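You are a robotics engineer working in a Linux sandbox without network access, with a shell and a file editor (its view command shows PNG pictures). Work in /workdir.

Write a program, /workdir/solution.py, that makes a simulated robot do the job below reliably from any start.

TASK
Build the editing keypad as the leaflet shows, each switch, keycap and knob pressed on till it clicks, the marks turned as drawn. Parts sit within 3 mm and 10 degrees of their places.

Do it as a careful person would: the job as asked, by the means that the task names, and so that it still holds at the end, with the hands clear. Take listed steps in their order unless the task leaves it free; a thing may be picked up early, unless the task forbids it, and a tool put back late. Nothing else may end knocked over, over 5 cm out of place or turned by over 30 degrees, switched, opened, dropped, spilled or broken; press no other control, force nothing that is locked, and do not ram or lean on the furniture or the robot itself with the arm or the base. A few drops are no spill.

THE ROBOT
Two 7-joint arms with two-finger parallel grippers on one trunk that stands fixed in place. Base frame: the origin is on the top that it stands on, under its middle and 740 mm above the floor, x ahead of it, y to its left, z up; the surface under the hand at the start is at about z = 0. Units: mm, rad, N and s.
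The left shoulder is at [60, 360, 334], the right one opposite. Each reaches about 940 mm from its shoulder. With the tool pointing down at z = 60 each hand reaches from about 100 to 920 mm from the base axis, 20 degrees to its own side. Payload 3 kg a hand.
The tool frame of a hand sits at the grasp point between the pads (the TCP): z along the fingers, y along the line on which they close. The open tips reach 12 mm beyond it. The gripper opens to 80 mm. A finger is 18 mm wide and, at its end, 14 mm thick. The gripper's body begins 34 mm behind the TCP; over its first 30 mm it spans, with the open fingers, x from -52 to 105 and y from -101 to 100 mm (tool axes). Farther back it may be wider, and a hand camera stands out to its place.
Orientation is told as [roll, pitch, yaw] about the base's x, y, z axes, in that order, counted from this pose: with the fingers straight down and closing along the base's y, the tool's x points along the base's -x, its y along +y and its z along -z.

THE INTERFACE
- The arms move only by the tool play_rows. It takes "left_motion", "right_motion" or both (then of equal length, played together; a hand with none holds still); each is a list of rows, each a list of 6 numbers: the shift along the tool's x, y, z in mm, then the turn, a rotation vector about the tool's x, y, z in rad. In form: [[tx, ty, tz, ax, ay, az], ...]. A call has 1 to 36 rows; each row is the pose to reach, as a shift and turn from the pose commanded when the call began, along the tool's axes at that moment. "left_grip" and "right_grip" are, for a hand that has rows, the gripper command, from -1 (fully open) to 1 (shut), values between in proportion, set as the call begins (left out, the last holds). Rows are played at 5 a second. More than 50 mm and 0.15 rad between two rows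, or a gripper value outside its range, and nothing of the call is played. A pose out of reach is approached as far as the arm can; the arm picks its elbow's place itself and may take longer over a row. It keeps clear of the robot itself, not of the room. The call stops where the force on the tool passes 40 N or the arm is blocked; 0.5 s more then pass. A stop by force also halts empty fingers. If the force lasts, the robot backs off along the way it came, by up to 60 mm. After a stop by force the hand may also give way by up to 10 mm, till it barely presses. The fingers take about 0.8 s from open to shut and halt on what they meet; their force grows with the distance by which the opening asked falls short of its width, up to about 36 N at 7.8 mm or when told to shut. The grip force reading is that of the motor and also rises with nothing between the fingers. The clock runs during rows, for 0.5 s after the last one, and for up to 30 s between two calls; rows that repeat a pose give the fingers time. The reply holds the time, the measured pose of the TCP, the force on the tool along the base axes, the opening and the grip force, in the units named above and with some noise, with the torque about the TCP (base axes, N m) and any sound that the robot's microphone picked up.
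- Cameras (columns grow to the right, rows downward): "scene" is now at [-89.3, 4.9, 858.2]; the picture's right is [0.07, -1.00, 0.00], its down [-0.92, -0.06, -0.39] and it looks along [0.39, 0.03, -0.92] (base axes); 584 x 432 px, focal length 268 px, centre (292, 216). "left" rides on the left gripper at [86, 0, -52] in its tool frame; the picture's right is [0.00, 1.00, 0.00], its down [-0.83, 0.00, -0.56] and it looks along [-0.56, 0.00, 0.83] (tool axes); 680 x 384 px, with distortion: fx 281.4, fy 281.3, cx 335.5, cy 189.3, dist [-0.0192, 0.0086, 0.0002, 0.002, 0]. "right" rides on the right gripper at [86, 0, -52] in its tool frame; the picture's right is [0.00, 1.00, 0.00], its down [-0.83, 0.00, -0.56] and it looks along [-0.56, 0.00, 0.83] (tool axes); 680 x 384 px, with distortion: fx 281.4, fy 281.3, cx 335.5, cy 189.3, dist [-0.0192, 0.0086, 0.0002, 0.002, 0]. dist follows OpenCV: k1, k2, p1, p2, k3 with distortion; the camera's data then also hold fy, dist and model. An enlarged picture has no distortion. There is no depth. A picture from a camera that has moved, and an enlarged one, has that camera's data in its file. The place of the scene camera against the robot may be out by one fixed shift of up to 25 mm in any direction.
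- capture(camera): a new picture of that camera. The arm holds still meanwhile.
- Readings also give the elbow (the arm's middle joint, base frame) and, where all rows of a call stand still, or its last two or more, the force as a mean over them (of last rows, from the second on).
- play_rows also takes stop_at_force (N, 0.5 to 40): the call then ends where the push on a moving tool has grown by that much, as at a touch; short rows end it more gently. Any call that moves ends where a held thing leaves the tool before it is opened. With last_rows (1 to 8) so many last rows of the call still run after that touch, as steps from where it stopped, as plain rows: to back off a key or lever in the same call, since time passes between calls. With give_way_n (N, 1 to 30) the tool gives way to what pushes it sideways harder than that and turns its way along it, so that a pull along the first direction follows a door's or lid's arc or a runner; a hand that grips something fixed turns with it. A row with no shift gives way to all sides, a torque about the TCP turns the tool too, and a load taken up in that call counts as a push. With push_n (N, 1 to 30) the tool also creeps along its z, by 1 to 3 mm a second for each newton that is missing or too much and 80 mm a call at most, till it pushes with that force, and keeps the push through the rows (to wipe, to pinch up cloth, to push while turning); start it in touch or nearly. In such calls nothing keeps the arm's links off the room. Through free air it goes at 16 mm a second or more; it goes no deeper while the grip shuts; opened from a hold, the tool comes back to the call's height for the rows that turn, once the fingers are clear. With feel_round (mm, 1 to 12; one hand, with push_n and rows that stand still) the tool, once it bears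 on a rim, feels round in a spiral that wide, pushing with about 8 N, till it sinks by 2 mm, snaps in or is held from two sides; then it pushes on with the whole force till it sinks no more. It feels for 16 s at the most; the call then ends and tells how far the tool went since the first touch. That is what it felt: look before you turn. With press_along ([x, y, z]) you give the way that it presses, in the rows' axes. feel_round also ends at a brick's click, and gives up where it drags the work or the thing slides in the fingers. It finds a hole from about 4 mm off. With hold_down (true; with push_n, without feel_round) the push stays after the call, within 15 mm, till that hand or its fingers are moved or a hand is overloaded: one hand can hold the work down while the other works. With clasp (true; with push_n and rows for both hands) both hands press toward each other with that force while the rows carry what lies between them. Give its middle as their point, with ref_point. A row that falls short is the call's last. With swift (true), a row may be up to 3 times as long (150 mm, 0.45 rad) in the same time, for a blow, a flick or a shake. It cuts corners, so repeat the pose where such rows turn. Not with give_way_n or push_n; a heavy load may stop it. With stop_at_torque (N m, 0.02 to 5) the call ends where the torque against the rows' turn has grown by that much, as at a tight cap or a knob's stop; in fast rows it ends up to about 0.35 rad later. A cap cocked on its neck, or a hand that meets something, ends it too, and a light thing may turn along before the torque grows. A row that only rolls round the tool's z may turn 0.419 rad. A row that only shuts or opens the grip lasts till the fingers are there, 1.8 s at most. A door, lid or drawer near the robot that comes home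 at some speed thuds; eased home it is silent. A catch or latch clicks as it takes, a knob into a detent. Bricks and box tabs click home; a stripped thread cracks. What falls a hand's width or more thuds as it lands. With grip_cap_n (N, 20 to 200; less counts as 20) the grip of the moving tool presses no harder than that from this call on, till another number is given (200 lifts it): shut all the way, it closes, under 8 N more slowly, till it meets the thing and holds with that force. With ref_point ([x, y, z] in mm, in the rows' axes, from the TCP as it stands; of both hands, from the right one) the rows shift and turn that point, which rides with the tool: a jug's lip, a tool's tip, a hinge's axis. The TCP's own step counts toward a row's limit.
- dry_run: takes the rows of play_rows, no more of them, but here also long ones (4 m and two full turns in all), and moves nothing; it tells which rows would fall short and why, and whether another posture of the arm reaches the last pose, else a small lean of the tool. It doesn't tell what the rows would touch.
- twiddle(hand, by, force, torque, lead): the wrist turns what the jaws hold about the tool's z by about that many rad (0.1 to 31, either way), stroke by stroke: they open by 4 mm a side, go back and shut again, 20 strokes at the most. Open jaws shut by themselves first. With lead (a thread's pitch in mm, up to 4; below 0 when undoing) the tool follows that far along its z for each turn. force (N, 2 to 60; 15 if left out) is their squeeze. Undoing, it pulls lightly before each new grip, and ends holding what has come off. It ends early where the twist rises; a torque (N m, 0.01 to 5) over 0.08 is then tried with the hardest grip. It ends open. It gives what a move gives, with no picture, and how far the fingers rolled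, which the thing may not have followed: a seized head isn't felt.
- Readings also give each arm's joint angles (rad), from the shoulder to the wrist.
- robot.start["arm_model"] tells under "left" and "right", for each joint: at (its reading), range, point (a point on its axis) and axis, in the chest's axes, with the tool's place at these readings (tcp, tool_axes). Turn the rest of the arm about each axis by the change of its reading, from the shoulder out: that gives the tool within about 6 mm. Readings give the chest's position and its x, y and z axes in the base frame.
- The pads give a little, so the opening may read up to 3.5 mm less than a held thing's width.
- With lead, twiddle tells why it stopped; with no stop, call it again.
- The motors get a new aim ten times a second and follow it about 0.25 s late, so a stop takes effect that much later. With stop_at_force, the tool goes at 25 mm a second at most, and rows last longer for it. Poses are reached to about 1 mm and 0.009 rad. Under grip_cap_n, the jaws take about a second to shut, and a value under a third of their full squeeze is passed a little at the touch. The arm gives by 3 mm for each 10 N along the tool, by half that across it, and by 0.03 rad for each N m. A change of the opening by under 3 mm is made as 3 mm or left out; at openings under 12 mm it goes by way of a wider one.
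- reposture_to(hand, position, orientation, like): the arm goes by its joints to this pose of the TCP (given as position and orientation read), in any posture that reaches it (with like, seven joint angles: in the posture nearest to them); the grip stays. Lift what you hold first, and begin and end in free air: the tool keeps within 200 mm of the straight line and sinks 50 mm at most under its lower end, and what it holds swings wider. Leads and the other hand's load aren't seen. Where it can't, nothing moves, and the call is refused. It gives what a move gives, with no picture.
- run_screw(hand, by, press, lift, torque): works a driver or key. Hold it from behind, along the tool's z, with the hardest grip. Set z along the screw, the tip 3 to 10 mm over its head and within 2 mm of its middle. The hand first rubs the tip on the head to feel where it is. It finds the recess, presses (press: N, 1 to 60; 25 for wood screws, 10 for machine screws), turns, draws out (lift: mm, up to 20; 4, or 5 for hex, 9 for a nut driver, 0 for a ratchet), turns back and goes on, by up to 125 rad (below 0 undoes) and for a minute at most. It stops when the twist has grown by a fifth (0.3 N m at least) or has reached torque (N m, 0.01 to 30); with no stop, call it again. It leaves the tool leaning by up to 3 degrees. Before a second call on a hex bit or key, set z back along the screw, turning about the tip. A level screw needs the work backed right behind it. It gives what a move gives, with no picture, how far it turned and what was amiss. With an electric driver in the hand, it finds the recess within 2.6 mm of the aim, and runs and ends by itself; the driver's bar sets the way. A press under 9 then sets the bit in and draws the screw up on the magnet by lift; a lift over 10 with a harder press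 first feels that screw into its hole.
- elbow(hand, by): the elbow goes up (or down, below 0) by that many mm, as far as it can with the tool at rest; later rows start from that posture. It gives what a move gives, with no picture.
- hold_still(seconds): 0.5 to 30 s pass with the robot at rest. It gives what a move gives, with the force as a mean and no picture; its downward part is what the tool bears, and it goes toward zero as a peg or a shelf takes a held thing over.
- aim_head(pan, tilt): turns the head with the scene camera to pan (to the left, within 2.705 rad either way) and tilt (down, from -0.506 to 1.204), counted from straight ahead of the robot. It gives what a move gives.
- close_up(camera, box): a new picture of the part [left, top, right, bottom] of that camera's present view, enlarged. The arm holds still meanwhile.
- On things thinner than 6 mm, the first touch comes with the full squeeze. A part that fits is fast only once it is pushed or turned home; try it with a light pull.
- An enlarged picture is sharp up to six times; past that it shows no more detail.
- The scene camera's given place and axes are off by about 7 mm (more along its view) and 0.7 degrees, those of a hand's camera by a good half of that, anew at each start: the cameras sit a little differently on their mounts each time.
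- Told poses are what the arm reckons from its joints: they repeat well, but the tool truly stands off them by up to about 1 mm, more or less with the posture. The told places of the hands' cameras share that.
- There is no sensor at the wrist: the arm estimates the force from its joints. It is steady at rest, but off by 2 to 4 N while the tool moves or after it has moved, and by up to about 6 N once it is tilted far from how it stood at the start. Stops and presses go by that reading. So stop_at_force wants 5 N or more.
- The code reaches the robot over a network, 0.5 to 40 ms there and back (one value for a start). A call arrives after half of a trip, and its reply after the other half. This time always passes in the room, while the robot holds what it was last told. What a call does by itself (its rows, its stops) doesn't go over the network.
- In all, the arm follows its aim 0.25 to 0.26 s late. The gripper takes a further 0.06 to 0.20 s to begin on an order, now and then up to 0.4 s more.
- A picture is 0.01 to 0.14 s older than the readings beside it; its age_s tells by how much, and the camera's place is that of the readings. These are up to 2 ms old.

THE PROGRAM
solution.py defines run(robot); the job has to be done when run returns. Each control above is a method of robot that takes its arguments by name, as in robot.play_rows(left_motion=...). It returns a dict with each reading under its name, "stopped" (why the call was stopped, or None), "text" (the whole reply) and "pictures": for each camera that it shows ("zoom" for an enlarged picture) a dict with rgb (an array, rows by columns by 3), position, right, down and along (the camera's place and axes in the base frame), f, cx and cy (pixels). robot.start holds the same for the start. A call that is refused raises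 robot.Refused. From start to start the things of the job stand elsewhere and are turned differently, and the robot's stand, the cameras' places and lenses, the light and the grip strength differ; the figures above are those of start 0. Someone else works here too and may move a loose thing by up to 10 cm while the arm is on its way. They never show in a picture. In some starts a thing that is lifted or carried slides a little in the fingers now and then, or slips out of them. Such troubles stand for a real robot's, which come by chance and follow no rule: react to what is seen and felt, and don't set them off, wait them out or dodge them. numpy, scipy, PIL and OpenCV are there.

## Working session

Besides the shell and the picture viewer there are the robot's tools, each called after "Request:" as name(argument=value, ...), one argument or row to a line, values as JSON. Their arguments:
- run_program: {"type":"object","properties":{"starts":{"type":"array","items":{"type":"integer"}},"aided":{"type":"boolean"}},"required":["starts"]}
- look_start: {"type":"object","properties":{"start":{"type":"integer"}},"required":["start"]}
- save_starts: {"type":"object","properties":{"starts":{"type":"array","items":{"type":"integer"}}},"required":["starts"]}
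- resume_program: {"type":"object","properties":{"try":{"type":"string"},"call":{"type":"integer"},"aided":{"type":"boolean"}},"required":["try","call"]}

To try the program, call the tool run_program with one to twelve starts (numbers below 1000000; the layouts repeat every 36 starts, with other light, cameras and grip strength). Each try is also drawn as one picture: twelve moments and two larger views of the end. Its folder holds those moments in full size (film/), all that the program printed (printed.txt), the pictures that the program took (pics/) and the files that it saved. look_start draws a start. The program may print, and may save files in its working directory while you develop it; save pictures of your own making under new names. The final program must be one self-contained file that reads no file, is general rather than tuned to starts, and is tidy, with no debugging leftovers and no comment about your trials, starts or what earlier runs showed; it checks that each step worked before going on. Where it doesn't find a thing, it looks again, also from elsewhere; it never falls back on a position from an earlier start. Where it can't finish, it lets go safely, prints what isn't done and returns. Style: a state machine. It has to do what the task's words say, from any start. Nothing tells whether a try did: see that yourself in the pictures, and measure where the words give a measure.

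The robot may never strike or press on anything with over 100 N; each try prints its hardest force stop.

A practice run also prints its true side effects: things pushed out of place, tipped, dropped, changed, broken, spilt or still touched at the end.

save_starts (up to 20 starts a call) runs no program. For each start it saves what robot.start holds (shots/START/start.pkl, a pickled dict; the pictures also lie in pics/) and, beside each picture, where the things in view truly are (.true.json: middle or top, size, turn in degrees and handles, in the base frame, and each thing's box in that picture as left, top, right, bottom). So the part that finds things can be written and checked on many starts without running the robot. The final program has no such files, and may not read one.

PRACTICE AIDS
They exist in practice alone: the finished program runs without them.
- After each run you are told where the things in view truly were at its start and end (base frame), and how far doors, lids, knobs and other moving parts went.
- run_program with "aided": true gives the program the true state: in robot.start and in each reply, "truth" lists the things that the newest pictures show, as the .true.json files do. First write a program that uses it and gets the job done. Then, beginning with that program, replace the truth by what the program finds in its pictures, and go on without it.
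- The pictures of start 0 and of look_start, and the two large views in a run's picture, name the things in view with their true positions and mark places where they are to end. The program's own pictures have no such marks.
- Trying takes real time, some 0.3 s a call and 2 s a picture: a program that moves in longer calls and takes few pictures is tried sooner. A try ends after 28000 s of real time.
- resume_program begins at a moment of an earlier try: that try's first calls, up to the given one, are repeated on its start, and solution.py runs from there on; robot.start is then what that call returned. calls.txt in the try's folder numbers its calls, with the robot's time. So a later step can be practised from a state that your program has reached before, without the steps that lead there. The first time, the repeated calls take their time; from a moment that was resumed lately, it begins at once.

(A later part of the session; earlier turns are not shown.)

```bash
cd /workdir && cat src/60_bench.py src/75_crew.py
```

```text
# ---------------------------------------------------------------- the bench

ARM_FOOT = prism(np.vstack([disc(75), rectangle(-155, 9, -96, 96)]), -1, SHOULDER_Z)
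MAST = prism(np.vstack([disc(52), rectangle(-150, 0, -45, 45)]), -1, 800)  # with the strip of table behind it
# The robot keeps its hands out of a barrel round the base of each arm: heights, and the radius at each.
KEEP_OUT = (15, 33, 70, 130), (78, 94, 95, 89)


def clearances(points, things):
    """By how much the points clear each of these low (solid, pose) pairs."""
    low = points[points[:, 2] < 66]
    for body, pose in things:
        near = low[np.linalg.norm(low - pose(body.middle), axis=1) < body.radius + 3]
        yield body.gap(pose.inverse()(near)) - 0.7 if len(near) else np.inf


class Bench:
    """What is known of the things on the table, and how much room they leave."""

    def __init__(self, shoulders):
        self.slots, self.parts, self.case, self.leaflet = make_slots(), [], None, None
        self.feet = [(ARM_FOOT, np.r_[shoulder, 0]) for shoulder in shoulders] + [(MAST, np.zeros(3))]
        self.posts = [(shoulder, 320.0) for shoulder in shoulders] + [(np.zeros(2), 220.0)]  # and a handy distance
        self.barrels = [shoulder + (6.5, -6 * np.sign(shoulder[1])) for shoulder in shoulders]
        self.leaflet_margin, self.right_edge = 45.0, TABLE_AREA[0, 1]
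        self.daring = 0.0  # how much nearer than usual a hand may go to the barrels, and twice that to the leaflet

    @property
    def wall(self):
        return self.leaflet.p[0] + LEAFLET_DEPTH if self.leaflet else TABLE_AREA[1, 0]

    def keypad(self):
        """The case and all that is on it, as (solid, pose) pairs."""
        return ([(body, self.case) for body in (CASE_BODY, *SHAFT_BODIES)]
                + [(slot.kind.body, self.case @ slot.home) for slot in self.slots if slot.filled])

    def screens(self):
        return self.keypad() + [(LEAFLET_BODY, self.leaflet)] * bool(self.leaflet)

    def solids(self):
        """All known things, as (solid, pose) pairs; the case itself comes first."""
        return self.screens() + [(part.kind.body, part.pose) for part in self.parts]

    def ceilings(self, points):
        """How high the underside of a part can rest at each of these places: on the keypad, a part or the table."""
        on_keypad = CASE_BODY.gaps(self.case.inverse()(at_height(points[:, :2], 1))) < 8
        on_part = np.any([np.linalg.norm((points - part.middle)[:, :2], axis=1) < 16 for part in self.parts], 0)
        return np.select([on_keypad, on_part], [46, 22], 3)

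    def vacant(self, points):
        """Those of the points that could be the middle of a part."""
        gaps = [solid.gaps(pose.inverse()(points)) for solid, pose in self.solids() if solid not in SHAFT_BODIES]
        return points[np.min(gaps + [points[:, 2] - 2.5, self.ceilings(points) + 13 - points[:, 2]], 0) > 1.5]

    def candidates(self, views, centre):
        """For each missing sort of part, the one near `centre` that fits these close views best."""
        middles = self.vacant(centre + grid((-9, -9, -9), (9, 9, 9), 1))
        kinds = {kind.group: kind for kind in self.missing()}.values()
        return [find_fallen(views, centre, middles, kind) for kind in kinds if len(middles)]

    def supports(self, part):
        """Whether there is something under a part that it can rest on."""
        return self.on_table(part.middle)[0] and -2.5 < part.bottom < self.ceilings(part.middle[None])[0]

    def middle_of(self, slot):
        return (self.case @ slot.home)(slot.kind.middle)

    def sits_in(self, part, slot):
        off = np.abs(part.pose.p - self.case(slot.home.p))
        return part.kind is slot.kind and part.pose.R[2, 2] > 0.98 and np.all(off < (6, 6, 2))

    def perches(self, part):
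        """Whether a part lies up on something from which a push could move it: it isn't caught on a stem."""
        off = np.linalg.norm(SOCKETS - self.case.inverse()(part.pose.p)[:2], axis=1).min()
        return part.bottom > 3 and (off > 3 or part.pose.R[2, 2] < 0.98)

    def shows(self, view, slot):
        """Whether a view shows the part of a slot in its place, with its mark turned the right way."""
        marks, home = slot.kind.shape.marks, self.case @ slot.home
        pose, edges = fit([view], Shape([], marks) if marks else slot.kind.shape, home,
                          np.array([2, 2, 0.05, 1e-5, 1e-5, 0.1]), (4, 2, 1, 0.5))
        log("    after", home.step_to(pose)[:3], float(np.degrees(home.step_to(pose)[5])), agreement(edges, pose, bool(marks)))  #DBG
        return agreement(edges, pose, bool(marks)) > 0.6 and apart(home, pose, 20) < 5

    def oddness(self, view, centre, half, slack):
        eye = self.case.inverse()(view.camera.p)
        walls = [wall for wall in CASE_WALLS if (eye - wall.middle)[:2] @ wall.middle[:2] > 0]
        known = self.solids()[1:] + [(detail, self.case) for detail in walls + CASE_DETAILS]
        return Oddness(view, centre, half, known, slack)

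    def suspects(self, view, centre, half, slack=2.0):
        """(strength, point) wherever the view shows what may be an unknown part, on the table or on the case."""
        points = at_height(grid(centre[:2] - half, centre[:2] + half, 4), 8)
        points = points[self.on_table(points)]
        points[CASE_BODY.gaps(self.case.inverse()(points)) < 0, 2] += PLATE_Z + 2
        points = points[~view.hidden(points, [(CASE_BODY, self.case)])]
        strengths, found = self.oddness(view, np.r_[centre[:2], 8], np.add(half, 25), slack).at(points), []
        while len(points) and strengths.max() > 0.03:
            found.append((strengths.max(), points[strengths.argmax()]))
            strengths[np.linalg.norm(points - found[-1][1], axis=1) < 25] = 0
        return found + self.covered(view)

    def covered(self, view):
        """(strength, point) at each socket where the view fails to show the hole, or the mark of what sits in it."""
        shape = case_shape(self.slots)
        case = view.inside(view.project(self.case.p)) and fit_case(view, shape, [self.case], 2.0, 0.005)
        if not case:
            return []
        edges = Edges(view, shape, case)
        edges.measure(case, 0.8)
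        marks = [edges.marked & edges.in_view & np.all(np.abs(edges.points[:, :2] - spot) < 10, 1) for spot in SOCKETS]
        return [(0.7 - edges.support(case, mark), case(edges.points[mark].mean(0) + 6 * UP))
                for mark in marks if mark.sum() > 11]

    def add(self, found):
        """Takes in new sightings. They replace what was known at their places, and of the same keycap."""
        def outdates(new, old):
            return np.linalg.norm(old.middle - new.middle) < 14 or new.kind is old.kind and new.kind in KEYCAPS

        self.parts = found + [old for old in self.parts if not any(outdates(new, old) for new in found)]

    def forget(self, part):
        self.parts = [other for other in self.parts if other is not part]

    def note(self, view, centre, half):
        """Takes in the standing parts that a view shows within `half` of `centre`, and returns them."""
        found = [part for part in find_parts(view, centre, half) if self.on_table(part.pose.p)[0]
                 and not view.hidden(part.pose([(0, 0, part.kind.face)]), self.screens() + view.screens, 3.0)[0]]
        self.add(found)
        return found

    def recognise(self, view, part):
        """A standing part as a view shows it now, or None if it is gone."""
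        found = [new for new in self.note(view, part.middle, (45, 45))
                 if new.kind is part.kind and np.linalg.norm(new.middle - part.middle) < 14]
        if not found:
            pose, edges = fit([view], part.kind.shape, part.pose, reaches=(2.5, 1.2, 0.6, 0.5))
            new = Part(part.kind, pose, likeness(part.kind, pose, edges))
            found = [oriented(new, [view])] if borne_out(new, view) else []
            self.add(found)
        return found[0] if found else None

    def on_table(self, points):
        """Which of the points lie over the table, and not over the robot."""
        points = np.reshape(points, (-1, 3))[:, :2]
        low, high = (TABLE_AREA[0, 0], self.right_edge + 20), (self.wall - 20, self.right_edge + TABLE_WIDTH - 60)
        return np.all([np.all((points > low) & (points < high), 1)]
                      + [foot.gaps(at_height(points, 9) - place) > 5 for foot, place in self.feet], 0)

    def fixed_room(self, points):
        """By how much the points clear the table, the robot, the leaflet and the walls behind and to the left."""
        gaps = [points[:, 2].min(), self.right_edge + TABLE_WIDTH + 50 - points[:, 1].max()]
        gaps += [foot.gap(points - place) for foot, place in self.feet]
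        radii = np.interp(points[:, 2], *KEEP_OUT) - self.daring
        gaps += [(np.linalg.norm(points[:, :2] - barrel, axis=1) - radii).min() for barrel in self.barrels]
        if self.leaflet:
            gaps.append(LEAFLET_BODY.gap(self.leaflet.inverse()(points)) - self.leaflet_margin + 2 * self.daring)
            gaps.append(self.wall - points[:, 0].max() - self.leaflet_margin)
        return min(gaps)

    def hand_room(self, at, opening):
        """By how much the hand in a stance clears the fixed things."""
        return self.fixed_room(pose_of(at)(hand_points(opening)))

    def room(self, at, opening, spare=None):
        """By how much the hand clears everything in a stance and on its way down to it. With a part to `spare`,
        that doesn't count, and there has to be nothing else between the fingers."""
        gap = self.hand_room(at, opening)
        if gap < -1:
            return gap
        return self.clearance(sweep(at, opening, bool(spare)), spare)

    def clearance(self, points, spare):
        """By how much the points clear everything but the part to `spare` and any that it sits squarely on."""
        things = [(body, pose) for body, pose in self.keypad() + [(part.kind.body, part.pose) for part in self.parts]
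                  if not spare or pose is self.case or np.linalg.norm((pose.p - spare.pose.p)[:2]) > 4]
        return min(self.fixed_room(points), *clearances(points, things))

    def blockers(self, points, spare):
        """The loose parts, but for one to `spare`, that any of these points would meet."""
        others = [part for part in self.parts if part is not spare]
        gaps = clearances(points, [(part.kind.body, part.pose) for part in others])
        return [part for part, gap in zip(others, gaps) if gap < 0]

    def free_spots(self, spare, cases=()):
        """Places for a part; first those with plenty of room round them and in easy reach of both arms.
        `cases` are further poses of the case to keep away from."""
        spots = grid((180, -340), (440, 480), 10)
        gaps = [(np.linalg.norm(spots - post, axis=1) - handy) / 4 for post, handy in self.posts]
        gaps.append(8 - np.maximum(np.abs(spots[:, 1] - 20) - 280, 0) / 8)
        gaps += [np.linalg.norm(spots - part.middle[:2], axis=1) - 48 for part in self.parts + [spare]]
        gaps += [CASE_BODY.gaps(case.inverse()(at_height(spots, 1))) - 60 for case in (self.case, *cases)]
        if self.leaflet:
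            gaps.append(LEAFLET_BODY.gaps(self.leaflet.inverse()(at_height(spots, 1))) - 85)
        merit = np.minimum(np.min(gaps, 0), 8) - 0.02 * np.linalg.norm(spots - spare.middle[:2], axis=1)
        chosen = []
        while len(chosen) < 24 and len(spots):
            chosen.append(spots[merit.argmax()])
            others = np.linalg.norm(spots - chosen[-1], axis=1) > 55
            spots, merit = spots[others], merit[others]
        return chosen

    def neighbours(self, parts):
        return [other for other in self.parts
                if other not in parts and any(np.linalg.norm(other.middle - part.middle) < 45 for part in parts)]

    def case_places(self):
        """Other poses on the table that the case could be slid to, the least different first."""
        steps = grid((-90, -90, -0.45), (90, 90, 0.45), (15, 15, 0.15))
        for x, y, yaw in sorted(steps, key=lambda step: np.linalg.norm(step * (1, 1, 100)))[1:]:
            case = Pose.flat(*self.case.p + (x, y, 0), self.case.yaw + yaw)
            if self.fixed_room(case(at_height(grid(-CASE_HALF, CASE_HALF, 20), PLATE_Z))) > 10:
                yield case

    def in_the_way(self, case):
        """The loose parts that the case would meet on its way to this pose."""
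        step = self.case.step_to(case)
        poses = [self.case.nudged(share * step) for share in (0.25, 0.5, 0.75, 1)]
        middles = np.reshape([part.middle for part in self.parts], (-1, 3))
        now, *later = (CASE_BODY.gaps(pose.inverse()(middles)) for pose in [self.case] + poses)
        return list(itertools.compress(self.parts, np.min(later, 0) < np.minimum(now - 1, 20)))

    def empty_slots(self):
        return [slot for slot in self.slots if not slot.filled]

    def next_slots(self):
        """The empty slots of the first step of the leaflet that isn't done."""
        empty = self.empty_slots()
        return [slot for slot in empty if slot.kind.group == empty[0].kind.group]

    def missing(self):
        """The kinds of the parts that are needed and not known, one entry for each such part."""
        needed = collections.Counter(slot.kind for slot in self.empty_slots())
        return list((needed - collections.Counter(part.kind for part in self.parts)).elements())


# ---------------------------------------------------------------- looking round

HAND_LEEWAY = np.array([4, 4, 7, 0.01, 0.01, 0.01, 10, 10, 1.0, 0.002, 0.002, 0.05])
SCENE_LEEWAY = np.array([20, 20, 20, 0.012, 0.012, 0.012, 0.01, 0.01, 0.01, 1e-5, 1e-5, 1e-5])
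# The height, the yaw from the shoulder's bearing, and the pitch of the tool for each picture of a calibration.
CALIBRATION_STANCES = ((160, 0, 0), (100, 1.5, 0), (90, 0, 0.5), (110, 0, -0.35), (150, -1.5, 0), (90, -2.9, 0))
# The shoulders and the mast stand between these places and the scene camera.
HIDDEN_ZONES = np.array([(220.0, 400.0, 0.0), (110.0, 0.0, 0.0), (220.0, -430.0, 0.0)])


class Crew:
    """The two arms, of which one works while the other is parked, and the looks that they take at the bench."""

    def __init__(self, robot):
        self.robot = robot
        self.arms = [Arm(robot, "left"), Arm(robot, "right")]
        self.bench = Bench([arm.shoulder for arm in self.arms])
        self.planners = {arm: Planner(arm, self.bench) for arm in self.arms}
        self.arm, self.scene_fix = None, np.zeros(6)

    @property
    def planner(self):
        return self.planners[self.arm]

    def arms_for(self, point):
        """The working arm first, and alone while it holds something; else the one at the handier distance."""
        arms = [self.arm] if self.arm and self.arm.holding else self.arms
        return sorted(arms, key=lambda arm: (arm is not self.arm, abs(np.linalg.norm(arm.shoulder - point[:2]) - 430)))

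    def go(self, goal, **options):
        """Brings the working arm over a stance; tells whether it got there."""
        way = self.planner.way(goal)
        return bool(way) and self.arm.move(*way, rest=1, **options)

    def go_ready(self):
        """Brings the working arm to the middle of the table, with its elbow up."""
        arm = self.arm
        arm.rise()
        havens = arm.ready, np.r_[arm.ready[:3], arm.at[3:]], arm.porch(arm.bearing(arm.at), arm.at[3], arm.ready[2])
        if not any(self.go(at) for at in havens):
            arm.move(at_level(arm.at, arm.ready[2]))
        arm.reposture(arm.ready)

    def use(self, arm):
        """Parks the working arm and brings in this one, or none; tells whether there is one fit for work."""
        if self.arm and (arm is not self.arm or arm.slouches):
            self.go_ready()
        if arm is not self.arm:
            if self.arm:
                self.arm.reposture(self.arm.park)
            self.arm = arm
            if arm:
                arm.reposture(arm.ready)
        return bool(arm) and (arm.calibrated or self.calibrate_hand() or self.calibrate_hand(35, -0.3))

    def scene(self, box=None):
        if box is None:
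            return View(self.robot.capture(camera="scene")["pictures"]["scene"], self.scene_fix)
        return View(self.robot.close_up(camera="scene", box=box)["pictures"]["zoom"], self.scene_fix)

    def views_of(self, point, height, margin, count):
        """Up to `count` pictures of `margin` mm round a point, from different sides and this high over it."""
        for arm in self.arms_for(point):
            for at in self.planners[arm].viewpoints(point, point[2] + height):
                if not (count and self.use(arm)):
                    break
                if self.go(at, opening=None if arm.holding else 80):
                    count -= 1
                    yield arm.look([point], margin)

    def measure_case(self, view, height=1.0, tilt=0.002):
        """Finds the case in a picture, where it was or else, if it shows whole, anywhere near.
        Returns the pose at which it shows."""
        shape, case = case_shape(self.bench.slots), self.bench.case
        found = fit_case(view, shape, [case], height, tilt)
        if not found:
            guesses = [guess for guess in guess_case(view, case.p, (110, 110)) if shows_sockets(view, guess)]
            found = fit_case(view, shape, guesses, height, tilt)
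        if found:
            log("    case", found.p, float(np.degrees(found.yaw)), found.p - case.p)  #DBG
            self.bench.case = Pose.flat(*found.p, found.yaw)
        return found

    def look_at_case(self):
        return any(self.measure_case(view) for view in self.views_of(self.bench.case.p, 170, 300, 4))

    def views_of_case(self, higher, turned):
        """Pictures of the case from the working hand in the calibration stances, changed by this height and yaw."""
        arm, case = self.arm, self.bench.case
        offsets = np.vstack([(0, 0), disc(45, 8), disc(90, 12), disc(135, 12)])
        for z, yaw, pitch in CALIBRATION_STANCES:
            yaw = arm.bearing(case.p) + arm.sign * (yaw + turned)
            stances = [stance((*case.p[:2] + offset, z + higher), yaw, pitch) for offset in offsets]
            if arm.slouches:
                self.go_ready()
            if any(self.go(at, opening=80) for at in self.planner.lookouts(stances, case)[:5]):
                yield arm.look()

    def calibrate_hand(self, higher=0.0, turned=0.0):
        """Learns from pictures of the case how the working hand's camera sits. What one pass over them has learnt
        helps the next to find the case in more of them."""
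        arm, bench, views = self.arm, self.bench, list(self.views_of_case(higher, turned))
        for scatter in (45, 20, 6):
            sightings = [(view, self.measure_case(view, 8.0, 0.01)) for view in views]
            sightings = [(view, seen) for view, seen in sightings if seen]
            poses = [seen for _, seen in sightings]
            case = min(poses, key=lambda pose: sum(apart(pose, other) for other in poses), default=bench.case)
            sightings = [(view, seen) for view, seen in sightings if apart(case, seen) < scatter]
            level = Pose.flat(*case.p[:2], 0, case.yaw)
            fixed = sightings and calibrate(sightings, case_shape(bench.slots), level, HAND_LEEWAY)
            fix, case = fixed or (arm.fix, level)
            log("    fix", arm.side, len(sightings), fix[:3], np.degrees(fix[3:]), case.p, float(np.degrees(case.yaw)), float(np.degrees(case.tilt)), bool(fixed))  #DBG
            bench.case = Pose.flat(*case.p, case.yaw)
            for view in views:
                view.camera = view.told.nudged(fix)
        if len(sightings) > 2:
            arm.fix = fix
        arm.calibrated = arm.fix.any()
        return arm.calibrated

    def calibrate_hands(self):
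        """Gives each hand's camera its first calibration, which works best while there is little on the case."""
        for arm in self.arms_for(self.bench.case.p):
            if not arm.fix.any():
                self.use(arm)

    def scan_table(self):
        """Goes over the table piece by piece with the scene camera, taking in the standing parts.
        Returns the places where others may lie."""
        self.use(None)
        bench, whole, size = self.bench, self.scene(), np.array([104, 77])
        self.measure_case(self.scene(zoom_box(whole, bench.case(at_height(CASE_RIM, PLATE_Z)), 60)))
        corners = whole.project(at_height(rectangle(-30, 600, -460, 600), 0))
        low, high = np.maximum(corners.min(0), 0), np.minimum(corners.max(0), whole.size)
        views = [self.scene([int(value) for value in (*corner, *corner + size)])
                 for corner in grid(low, high - size, size - 12)]
        for view in views:
            bench.note(view, *footprint(view))
        log("    parts", [(part.kind.name[:5], *map(int, part.pose.p[:2])) for part in bench.parts], [kind.name for kind in bench.missing()])  #DBG
        return [suspect for view in views for suspect in bench.suspects(view, *footprint(view), 4.0)]

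    def scan_round(self, point, height, half, count):
        """Like scan_table, round one point and with the hands' cameras."""
        suspects = []
        for view in self.views_of(point, height, half, count):
            self.bench.note(view, point, (half, half))
            if not self.bench.missing():
                return []
            suspects += self.bench.suspects(view, point, (half, half))
        return suspects

    def scan_hidden_zones(self):
        """The suspects of a scan of each part of the table that the scene camera misses, while parts are missing."""
        return (self.scan_round(zone, 135, 140, 1) for zone in HIDDEN_ZONES
                if zone[1] > self.bench.right_edge + 130 and self.bench.missing())

    def scans(self, lost_at, sure):
        """The suspects of one scan after another, the most promising scans first."""
        self.look_at_case()
        yield [(1.0, lost_at)] * sure
        yield self.scan_round(lost_at, 135, 140, 1)
        yield self.scan_round(self.bench.case((0, 0, PLATE_Z)), 100, 120, 3)
        yield self.scan_table()
        edge = self.bench.right_edge
        spots = at_height(grid((40, edge + 130), (480, edge + TABLE_WIDTH - 195), 150), 0)
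        yield from self.scan_hidden_zones()
        for spot in sorted(spots, key=lambda spot: np.linalg.norm(spot - lost_at)):
            yield self.scan_round(spot, 135, 120, 1)

    def examine(self, point, poorest):
        """Looks closely at a suspect place and takes in what lies there; tells whether that was a missing part."""
        bench, lack, views, odd = self.bench, len(self.bench.missing()), [], []
        near = np.vstack([point, bench.vacant(point + grid((-21, -21, -15), (21, 21, 21), 3))])
        for view in self.views_of(point, 85, 38, 3):
            bench.note(view, point, (25, 25))
            if len(bench.missing()) < lack:
                return True
            odd.append(bench.oddness(view, point, 50, 1.5).at(near))
            log("      odd", odd[-1].max())  #DBG
            view.screens += bench.solids()
            views.append(view)
        if len(views) < 2:
            return False
        parts = bench.candidates(views, near[np.sum(odd, 0).argmax()])
        if point[2] > PLATE_Z:  # what lies squarely on a slot hardly looks odd: its outline is like that of the slot
            parts += bench.candidates(views, point)
        for best in sorted((part for part in parts if 0.4 < part.score < 0.85), key=lambda part: part.score)[-1:]:
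            parts += bench.candidates(views, best.middle)
        log("      examined", point, point, [(part.kind.name, part.middle, round(part.bottom, 1), round(np.degrees(np.arccos(part.pose.R[2, 2]))), round(part.score, 2)) for part in parts])  #DBG
        parts = [part for part in parts if part.score > poorest and bench.supports(part)]
        if parts:
            bench.add([max(parts, key=lambda part: part.score)])
        return bool(parts)

    def hunt(self, lost_at, sure, faintest, poorest):
        """Looks for the missing parts till one turns up; tells whether one did. It starts at `lost_at`,
        and with a close look if it is `sure` of that place."""
        lack, examined = len(self.bench.missing()), []
        for suspects in self.scans(lost_at, sure):
            if len(self.bench.missing()) < lack:
                return True
            suspects = sorted(suspects, key=lambda suspect: -suspect[0])
            log("    suspects", [(round(s, 2), *map(int, p)) for s, p in suspects[:6]])  #DBG
            for strength, point in suspects[:5]:
                if strength > faintest and all(np.linalg.norm(point - other) > 18 for other in examined):
                    examined.append(point)
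                    if self.examine(point, poorest):
                        return True
        return False
```

```bash
cd /workdir && cat src/70_plans.py
```

```text
# ---------------------------------------------------------------- plans

PLAY = 7.5  # how much wider than a part the fingers open for it
PITCHES = (-0.5, 0.85)  # beyond these the camera or the back of the hand meets the table
# Ways to lean the hand: its pitch; how far the fingers lap over the part's middle; and how far the hand stays
# to one side, as a share of what the open fingers allow, so that one of them sweeps the part in.
LEANS = [(0, 9, 0), (0, 5, 0), (0, 13, 0), (-0.3, 6, 0), (0.35, 6, 0), (0.6, 5, 0)]
LEANS += itertools.product((-0.5, 0.85, 0.95), (8, 5, 2.5), (0,))
LEANS += itertools.product((-0.5, 0.85, 0.95), (10, 7), (0.5, -0.5, 1, -1))
SKEWS = (0, 0.2, -0.2, 0.4, -0.4, 0.6, -0.6)


class Grip:
    """A way to take something: the tool's stance, the thing's width between the fingers, and how far it lies
    from their middle. They open to `gape` to take it, and to `opening` to let it go."""

    def __init__(self, at, width, aside=0.0, awkwardness=0.0):
        self.at, self.width, self.aside, self.awkwardness = at, width, aside, awkwardness
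        self.opening, self.gape = width + PLAY, width + PLAY + 2 * abs(aside)

    def holding(self, pose):
        """Where a thing that lies at this pose will be in the tool's axes once the fingers have shut."""
        return (pose_of(self.at).inverse() @ pose).moved((0, -self.aside, 0))


def finger_edge(pitch, height):
    """How far the fingers of a leaning hand reach ahead of the tool's origin, this high over their lowest corner."""
    sine, cosine = np.sin(abs(pitch)), np.cos(pitch)
    return TIPS * sine - 9 * cosine + min(height / max(sine, 0.01), 18) * cosine


def grips(points, yaws, tips, skews=(0,), leans=LEANS, awkward=0.0):
    """Grips on the body that the points span, with the tool at about one of these yaws and the finger tips
    at one of these heights."""
    found, middle = [], (points.min(0) + points.max(0)) / 2
    for yaw, skew in itertools.product(yaws, skews):
        ahead, across = turn((0, 0, yaw + skew))[:2, :2].T
        width = np.ptp(points[:, :2] @ across)
        for (pitch, lap, side), z in itertools.product(leans, tips):
            aside, height = side * (80 - PLAY - width) / 2, z + TIPS * np.cos(pitch) + 9 * abs(np.sin(pitch))
            short = (finger_edge(pitch, max(middle[2] - z, 2)) - lap) * (-1 if pitch < 0 else 1)
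            awkwardness = abs(pitch) + 2 * abs(skew) + 0.01 * (lap - 9) ** 2 + 0.7 * abs(side) + 0.15 * (z - tips[0])
            at = stance((*middle[:2] + short * ahead - aside * across, height), yaw + skew, pitch)
            found.append(Grip(at, width, aside, awkward + awkwardness))
    return found


def part_grips(part, plain=False):
    """Grips that close on two opposite sides of a part, however it lies; if `plain`, only upright, square ones.
    Upright fingers go no lower on a standing part than its kind says: a switch's flange could wedge in a pad."""
    kind, axes = part.kind, part.pose.R.T
    if kind.period:
        sides = [axis for axis in axes if abs(axis[2]) < 0.72]
    else:
        sides = disc(1)[:12] if abs(axes[2, 2]) > 0.9 else [np.cross(axes[2], UP), axes[2]]
    yaws = [np.arctan2(side[1], side[0]) + flip for side in sides for flip in (QUARTER, -QUARTER)]
    if plain:
        return grips(part.pose(kind.points), yaws, [kind.tips], leans=LEANS[:1])
    points = part.pose(kind.points)
    tips = np.arange(part.bottom + (0.8 if part.standing else 1.2), points[:, 2].max() - 6, 2.5)
    found = grips(points, yaws, tips[:3] if part.standing else tips, SKEWS if len(sides) < 3 else (0,))
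    return [grip for grip in found if grip.at[4] or not part.standing or grip.at[2] > kind.tips + TIPS - 1]


class Job:
    """One carry: the arm takes the part with this grip to the stance `goal`, over a slot or on a free spot.
    A grip of no width only pushes the part. Without a part, the arm slides the case by its shafts.
    Of the jobs of two arms, the one of less `cost` is preferred."""

    def __init__(self, part, grip, goal, slot=None, cost=0.0):
        self.part, self.grip, self.goal, self.slot, self.cost = part, grip, goal, slot, cost
        self.held = part and grip.holding(part.pose)
        self.way, self.tries = None, 0
        self.case_seen = False  # whether the case has just been measured from elsewhere than over the slot

    def follow(self, part):
        """Moves the grip to where a standing part has been seen to be."""
        shift, yaw = part.pose.p - self.part.pose.p, part.pose.yaw - self.part.pose.yaw
        yaw = wrap(yaw, part.kind.period) if part.kind.period and self.slot else 0
        self.grip.at = self.grip.at + np.r_[shift[:2], 0, yaw, 0]
        self.part = part


class Planner:
    """Finds ways and jobs for one arm that keep clear of the bench and that the arm can reach."""

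    def __init__(self, arm, bench):
        self.arm, self.bench = arm, bench
        self.setbacks = []  # the stances in which something went wrong

    def mistrust(self, at):
        return sum(np.linalg.norm((at - bad)[:2]) < 12 and abs(wrap(at[3] - bad[3])) + abs(at[4] - bad[4]) < 0.25
                   for bad in self.setbacks)

    def trouble_with(self, grip):
        return grip.awkwardness + 2 * self.mistrust(grip.at) + max(0, self.arm.strain(hover(grip.at))) / 30

    def reaches(self, at, strain=55.0):
        """Whether a stance lies within the span of the arm and the turn of its wrist, with at most this strain,
        and keeps the forearm well over the bench."""
        wrist = self.arm.wrist(at)
        return (np.linalg.norm(wrist) < 700 - 70 * abs(at[4]) and wrist[2] + SHOULDER_Z > 105
                and abs(self.arm.twist(at)) < 2.75 and self.arm.strain(hover(at)) < strain and self.mistrust(at) < 2)

    def fits(self, at, opening, spare=None, strain=55.0):
        return self.reaches(at, strain) and self.bench.room(at, opening, spare) > 0

    def lookouts(self, stances, case):
        """Those of the stances that the open hand fits in and that show the case; first the ones that show
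        the most of its sockets and don't strain the arm."""
        def shown(at):
            return self.arm.would_see(case(at_height(SOCKETS, PLATE_Z)), at).sum()

        return sorted((at for at in stances if shown(at) > 3 and self.fits(at, 80)),
                      key=lambda at: max(0, self.arm.strain(at)) - 5 * shown(at))

    def way(self, goal, before=()):
        """Waypoints to above `goal`, from where the arm is or from the end of the path `before`; or None."""
        arm, over = self.arm, hover(goal)
        start = before[-1] if before else arm.at
        hub = np.r_[arm.ready[:2], max(start[2], over[2])]
        swing = np.linspace(*[(arm.bearing(at), arm.wound(at)[3]) for at in (start, over)], 5)
        paths = [[over], [np.r_[hub, start[3:]], np.r_[hub, goal[3:]], over],
                 [arm.porch(bearing, yaw, 150) for bearing, yaw in swing] + [over]]
        if max(abs(start[4]), abs(goal[4])) > 0.25:  # a hand that turns while it leans may flip its wrist over
            paths.insert(0, [stance(0.8 * one[:3] + 0.2 * other[:3], one[3])
                             for one, other in ((start, over), (over, start))] + [over])
        paths += [[arm.swung(backed(at, 15), angle) for angle, _ in swing] + [over] for at in (start, over) if at[4]]
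        traces = [[start] + arm.trace(path, 30, 0.2, start) for path in paths]
        least = min(0, self.bench.room(start, 40) - 1)
        for path, trace in sorted(zip(paths, traces), key=lambda pair: max(0, *map(arm.strain, pair[1])) // 15):
            if all(self.bench.room(at, 40) > least for at in trace):
                trouble = arm.trouble([*before, *path, goal])
                if trouble: log("      x", arm.side, goal, len(path), str(trouble)[:150])  #DBG
                if not trouble:
                    return path
        return None

    def viewpoints(self, point, height):
        """Stances at this height from which the hand's camera sees a point well, each from another side."""
        arm, choices, sides = self.arm, [], []
        offsets = at_height(grid((-150, -150), (150, 150), 25), height - point[2])
        for turned, pitch in itertools.product((0, -1.9, 1.5, -1, 0.8, -2.8), (0.15, 0.6, -0.2)):
            yaw = arm.bearing(point) + arm.sign * turned
            camera = tool_pose(point, yaw, pitch) @ arm.mount
            x, y, z = camera.inverse()(point - offsets).T
            for offset in offsets[(np.abs(x) < 0.7 * z) & (y > -0.4 * z) & (y < 0.15 * z)]:
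                at, side = stance(point + offset, yaw, pitch), camera.p + offset - point
                cost = np.linalg.norm(offset[:2]) / 60 + 0.1 * abs(turned) + 2 * abs(pitch - 0.15)
                choices.append((cost + max(0, arm.strain(at)) / 20, at, side / np.linalg.norm(side)))
        for _, at, side in sorted(choices, key=lambda choice: choice[0]):
            if all(side @ other < 0.82 for other in sides) and self.fits(at, 80):
                sides.append(side)
                yield at

    def over_slot(self, slot, case, margin=0.0):
        """The stances in which the fingers can bring a part into a slot: they close across the rows."""
        position = case((*slot.home.p[:2], slot.rim + slot.kind.tips + TIPS))
        stances = [stance(position, case.yaw + yaw) for yaw in (0, np.pi)]
        return [at for at in stances if self.reaches(at, -margin) and self.bench.hand_room(at, 30) > margin]

    def takes(self, part, spare):
        """The upright, square grips with which the hand gets at a standing part."""
        return (grip for grip in part_grips(part, plain=True) if self.fits(grip.at, grip.gape, spare, 15))

    def placings(self, part, slots, spare):
        """Jobs that take a standing part straight to one of these slots."""
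        case, period = self.bench.case, part.kind.period
        for grip, slot in itertools.product(self.takes(part, spare), slots):
            for goal in self.over_slot(slot, case) if slot.kind is part.kind else ():
                if not period or abs(wrap(part.pose.yaw + goal[3] - grip.at[3] - case.yaw, period)) < 0.1:
                    yield Job(part, grip, goal, slot)

    def fitting(self, parts, slots):
        """The placings of all these parts, the handiest first."""
        def effort(job):
            arm, take, goal = self.arm, job.grip.at, job.goal
            turns = np.abs(np.diff([arm.wound(at)[3] for at in (arm.at, take, goal)])).sum()
            return (slots.index(job.slot) + turns + 0.3 * abs(arm.twist(goal)) + np.linalg.norm((take - goal)[:2]) / 200
                    + 5 * (self.mistrust(take) + self.mistrust(goal)))

        return sorted((job for part in parts for job in self.placings(part, slots, part)), key=effort)

    def landings(self, part, held, opening, pitch, spots, drawback):
        """Stances of this pitch that set a held part on one of the spots, the best first.
        `drawback` tells how bad it is to leave the part at a pose."""
        found = []
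        for rank, spot in enumerate(spots):
            for yaw in self.bench.case.yaw + np.arange(4) * QUARTER:
                tool = tool_pose((0, 0, 0), yaw, pitch)
                lowest = min((tool @ held)(part.kind.points)[:, 2].min(), tool(hand_points(opening))[:, 2].min() - 0.5)
                at = stance((*spot - (tool @ held)(part.kind.middle)[:2], -lowest), yaw, pitch)
                if self.fits(at, opening + 4, part, 0):
                    found.append((abs(self.arm.twist(at)) + 0.7 * rank + drawback(pose_of(at) @ held), at))
            if sum(cost < 0.7 * rank + 2 for cost, _ in found) > 3:
                break
        return [at for cost, at in sorted(found, key=lambda entry: entry[0]) if cost < np.inf]

    def shifting(self, part, spots, drawback):
        """Jobs that bring a part to one of these spots, and as far toward upright as the hand can roll it."""
        choices, across = [], max(0, -self.arm.sign * part.middle[1] - 150) / 200
        for grip in part_grips(part):
            axis = pose_of(grip.at).R.T @ part.pose.R[:, 2]
            pitch = np.clip(np.arctan2(axis[0], -axis[2]), *PITCHES) if abs(axis[1]) < 0.8 else grip.at[4]
            tilt = np.arccos(np.clip(tool_pose((0, 0, 0), 0, pitch).R[2] @ axis, -1, 1))
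            choices.append((self.trouble_with(grip) + 3 * tilt, grip, pitch))
        choices.sort(key=lambda choice: choice[0])
        possible = ((cost, grip, pitch) for cost, grip, pitch in choices if self.fits(grip.at, grip.gape, part))
        for cost, grip, pitch in itertools.islice(possible, 60):
            for goal in self.landings(part, grip.holding(part.pose), grip.opening, pitch, spots, drawback)[:2]:
                yield Job(part, grip, goal, cost=cost + across)

    def nudging(self, part):
        """Jobs that push a part off its perch with the shut fingers, low down and toward where it has room."""
        points, choices = part.pose(part.kind.points), []
        heights = np.arange(part.bottom + 2, points[:, 2].max() - 2.5, 2)
        for z, octant, quarter in itertools.product(heights, range(8), range(4)):
            yaw = self.bench.case.yaw + octant * QUARTER / 2
            push = turn((0, 0, yaw + quarter * QUARTER))[:, 0]
            behind = ((part.middle - points) @ push).max() + (17 if quarter % 2 else 11.5)
            start, end = (at_level(stance(part.middle + (run - behind) * push, yaw), z + TIPS) for run in (0, 24))
            freedom = min(1.5, self.bench.clearance(points + 14 * push + 2 * UP, part))
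            choices.append((0.4 * z - freedom + 3 * self.mistrust(start), start, end))
        for cost, start, end in sorted(choices, key=lambda choice: choice[0]):
            if self.fits(start, 0) and all(self.fits(at, 0, part) for at in np.linspace(start, end, 4)[1:]):
                yield Job(part, Grip(start, 0), end, cost=cost)

    def sliding(self, target):
        """Jobs that slide the case to this pose by both its shafts, or else by one."""
        case, leans = self.bench.case, [lean for lean in LEANS if not lean[2]]
        ends = [case(at_height(disc(3, 8) + spot, SHAFT_Z - 4)) for spot in SHAFTS]
        choices = grips(np.vstack(ends), (case.yaw, case.yaw + np.pi), [PLATE_Z + 5], leans=leans)
        for end in ends:
            choices += grips(end, np.arange(12) * np.pi / 6, [PLATE_Z + 5], leans=leans, awkward=1.5)
        for grip in sorted(choices, key=self.trouble_with):
            grip.opening = grip.gape = grip.gape + 5
            goal = stance_of(target @ case.inverse() @ pose_of(grip.at))
            if self.fits(grip.at, grip.gape) and self.reaches(goal) and self.bench.hand_room(goal, grip.gape) > 0:
                yield Job(None, grip, goal, cost=self.trouble_with(grip))

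    def first_possible(self, jobs):
        """The first of the jobs for which the arm has a way to the thing and on to the goal."""
        ways = {}
        for job in itertools.islice(jobs, 400):
            at = job.grip.at.tobytes()
            if self.mistrust(job.goal) < 2 and len(ways) < 60:
                job.way = ways[at] = ways[at] if at in ways else self.way(job.grip.at)
                if job.way and self.way(job.goal, job.way + [job.grip.at, job.way[-1]]):
                    return job
                if job.way:
                    self.setbacks.append(job.goal)
        return None
```

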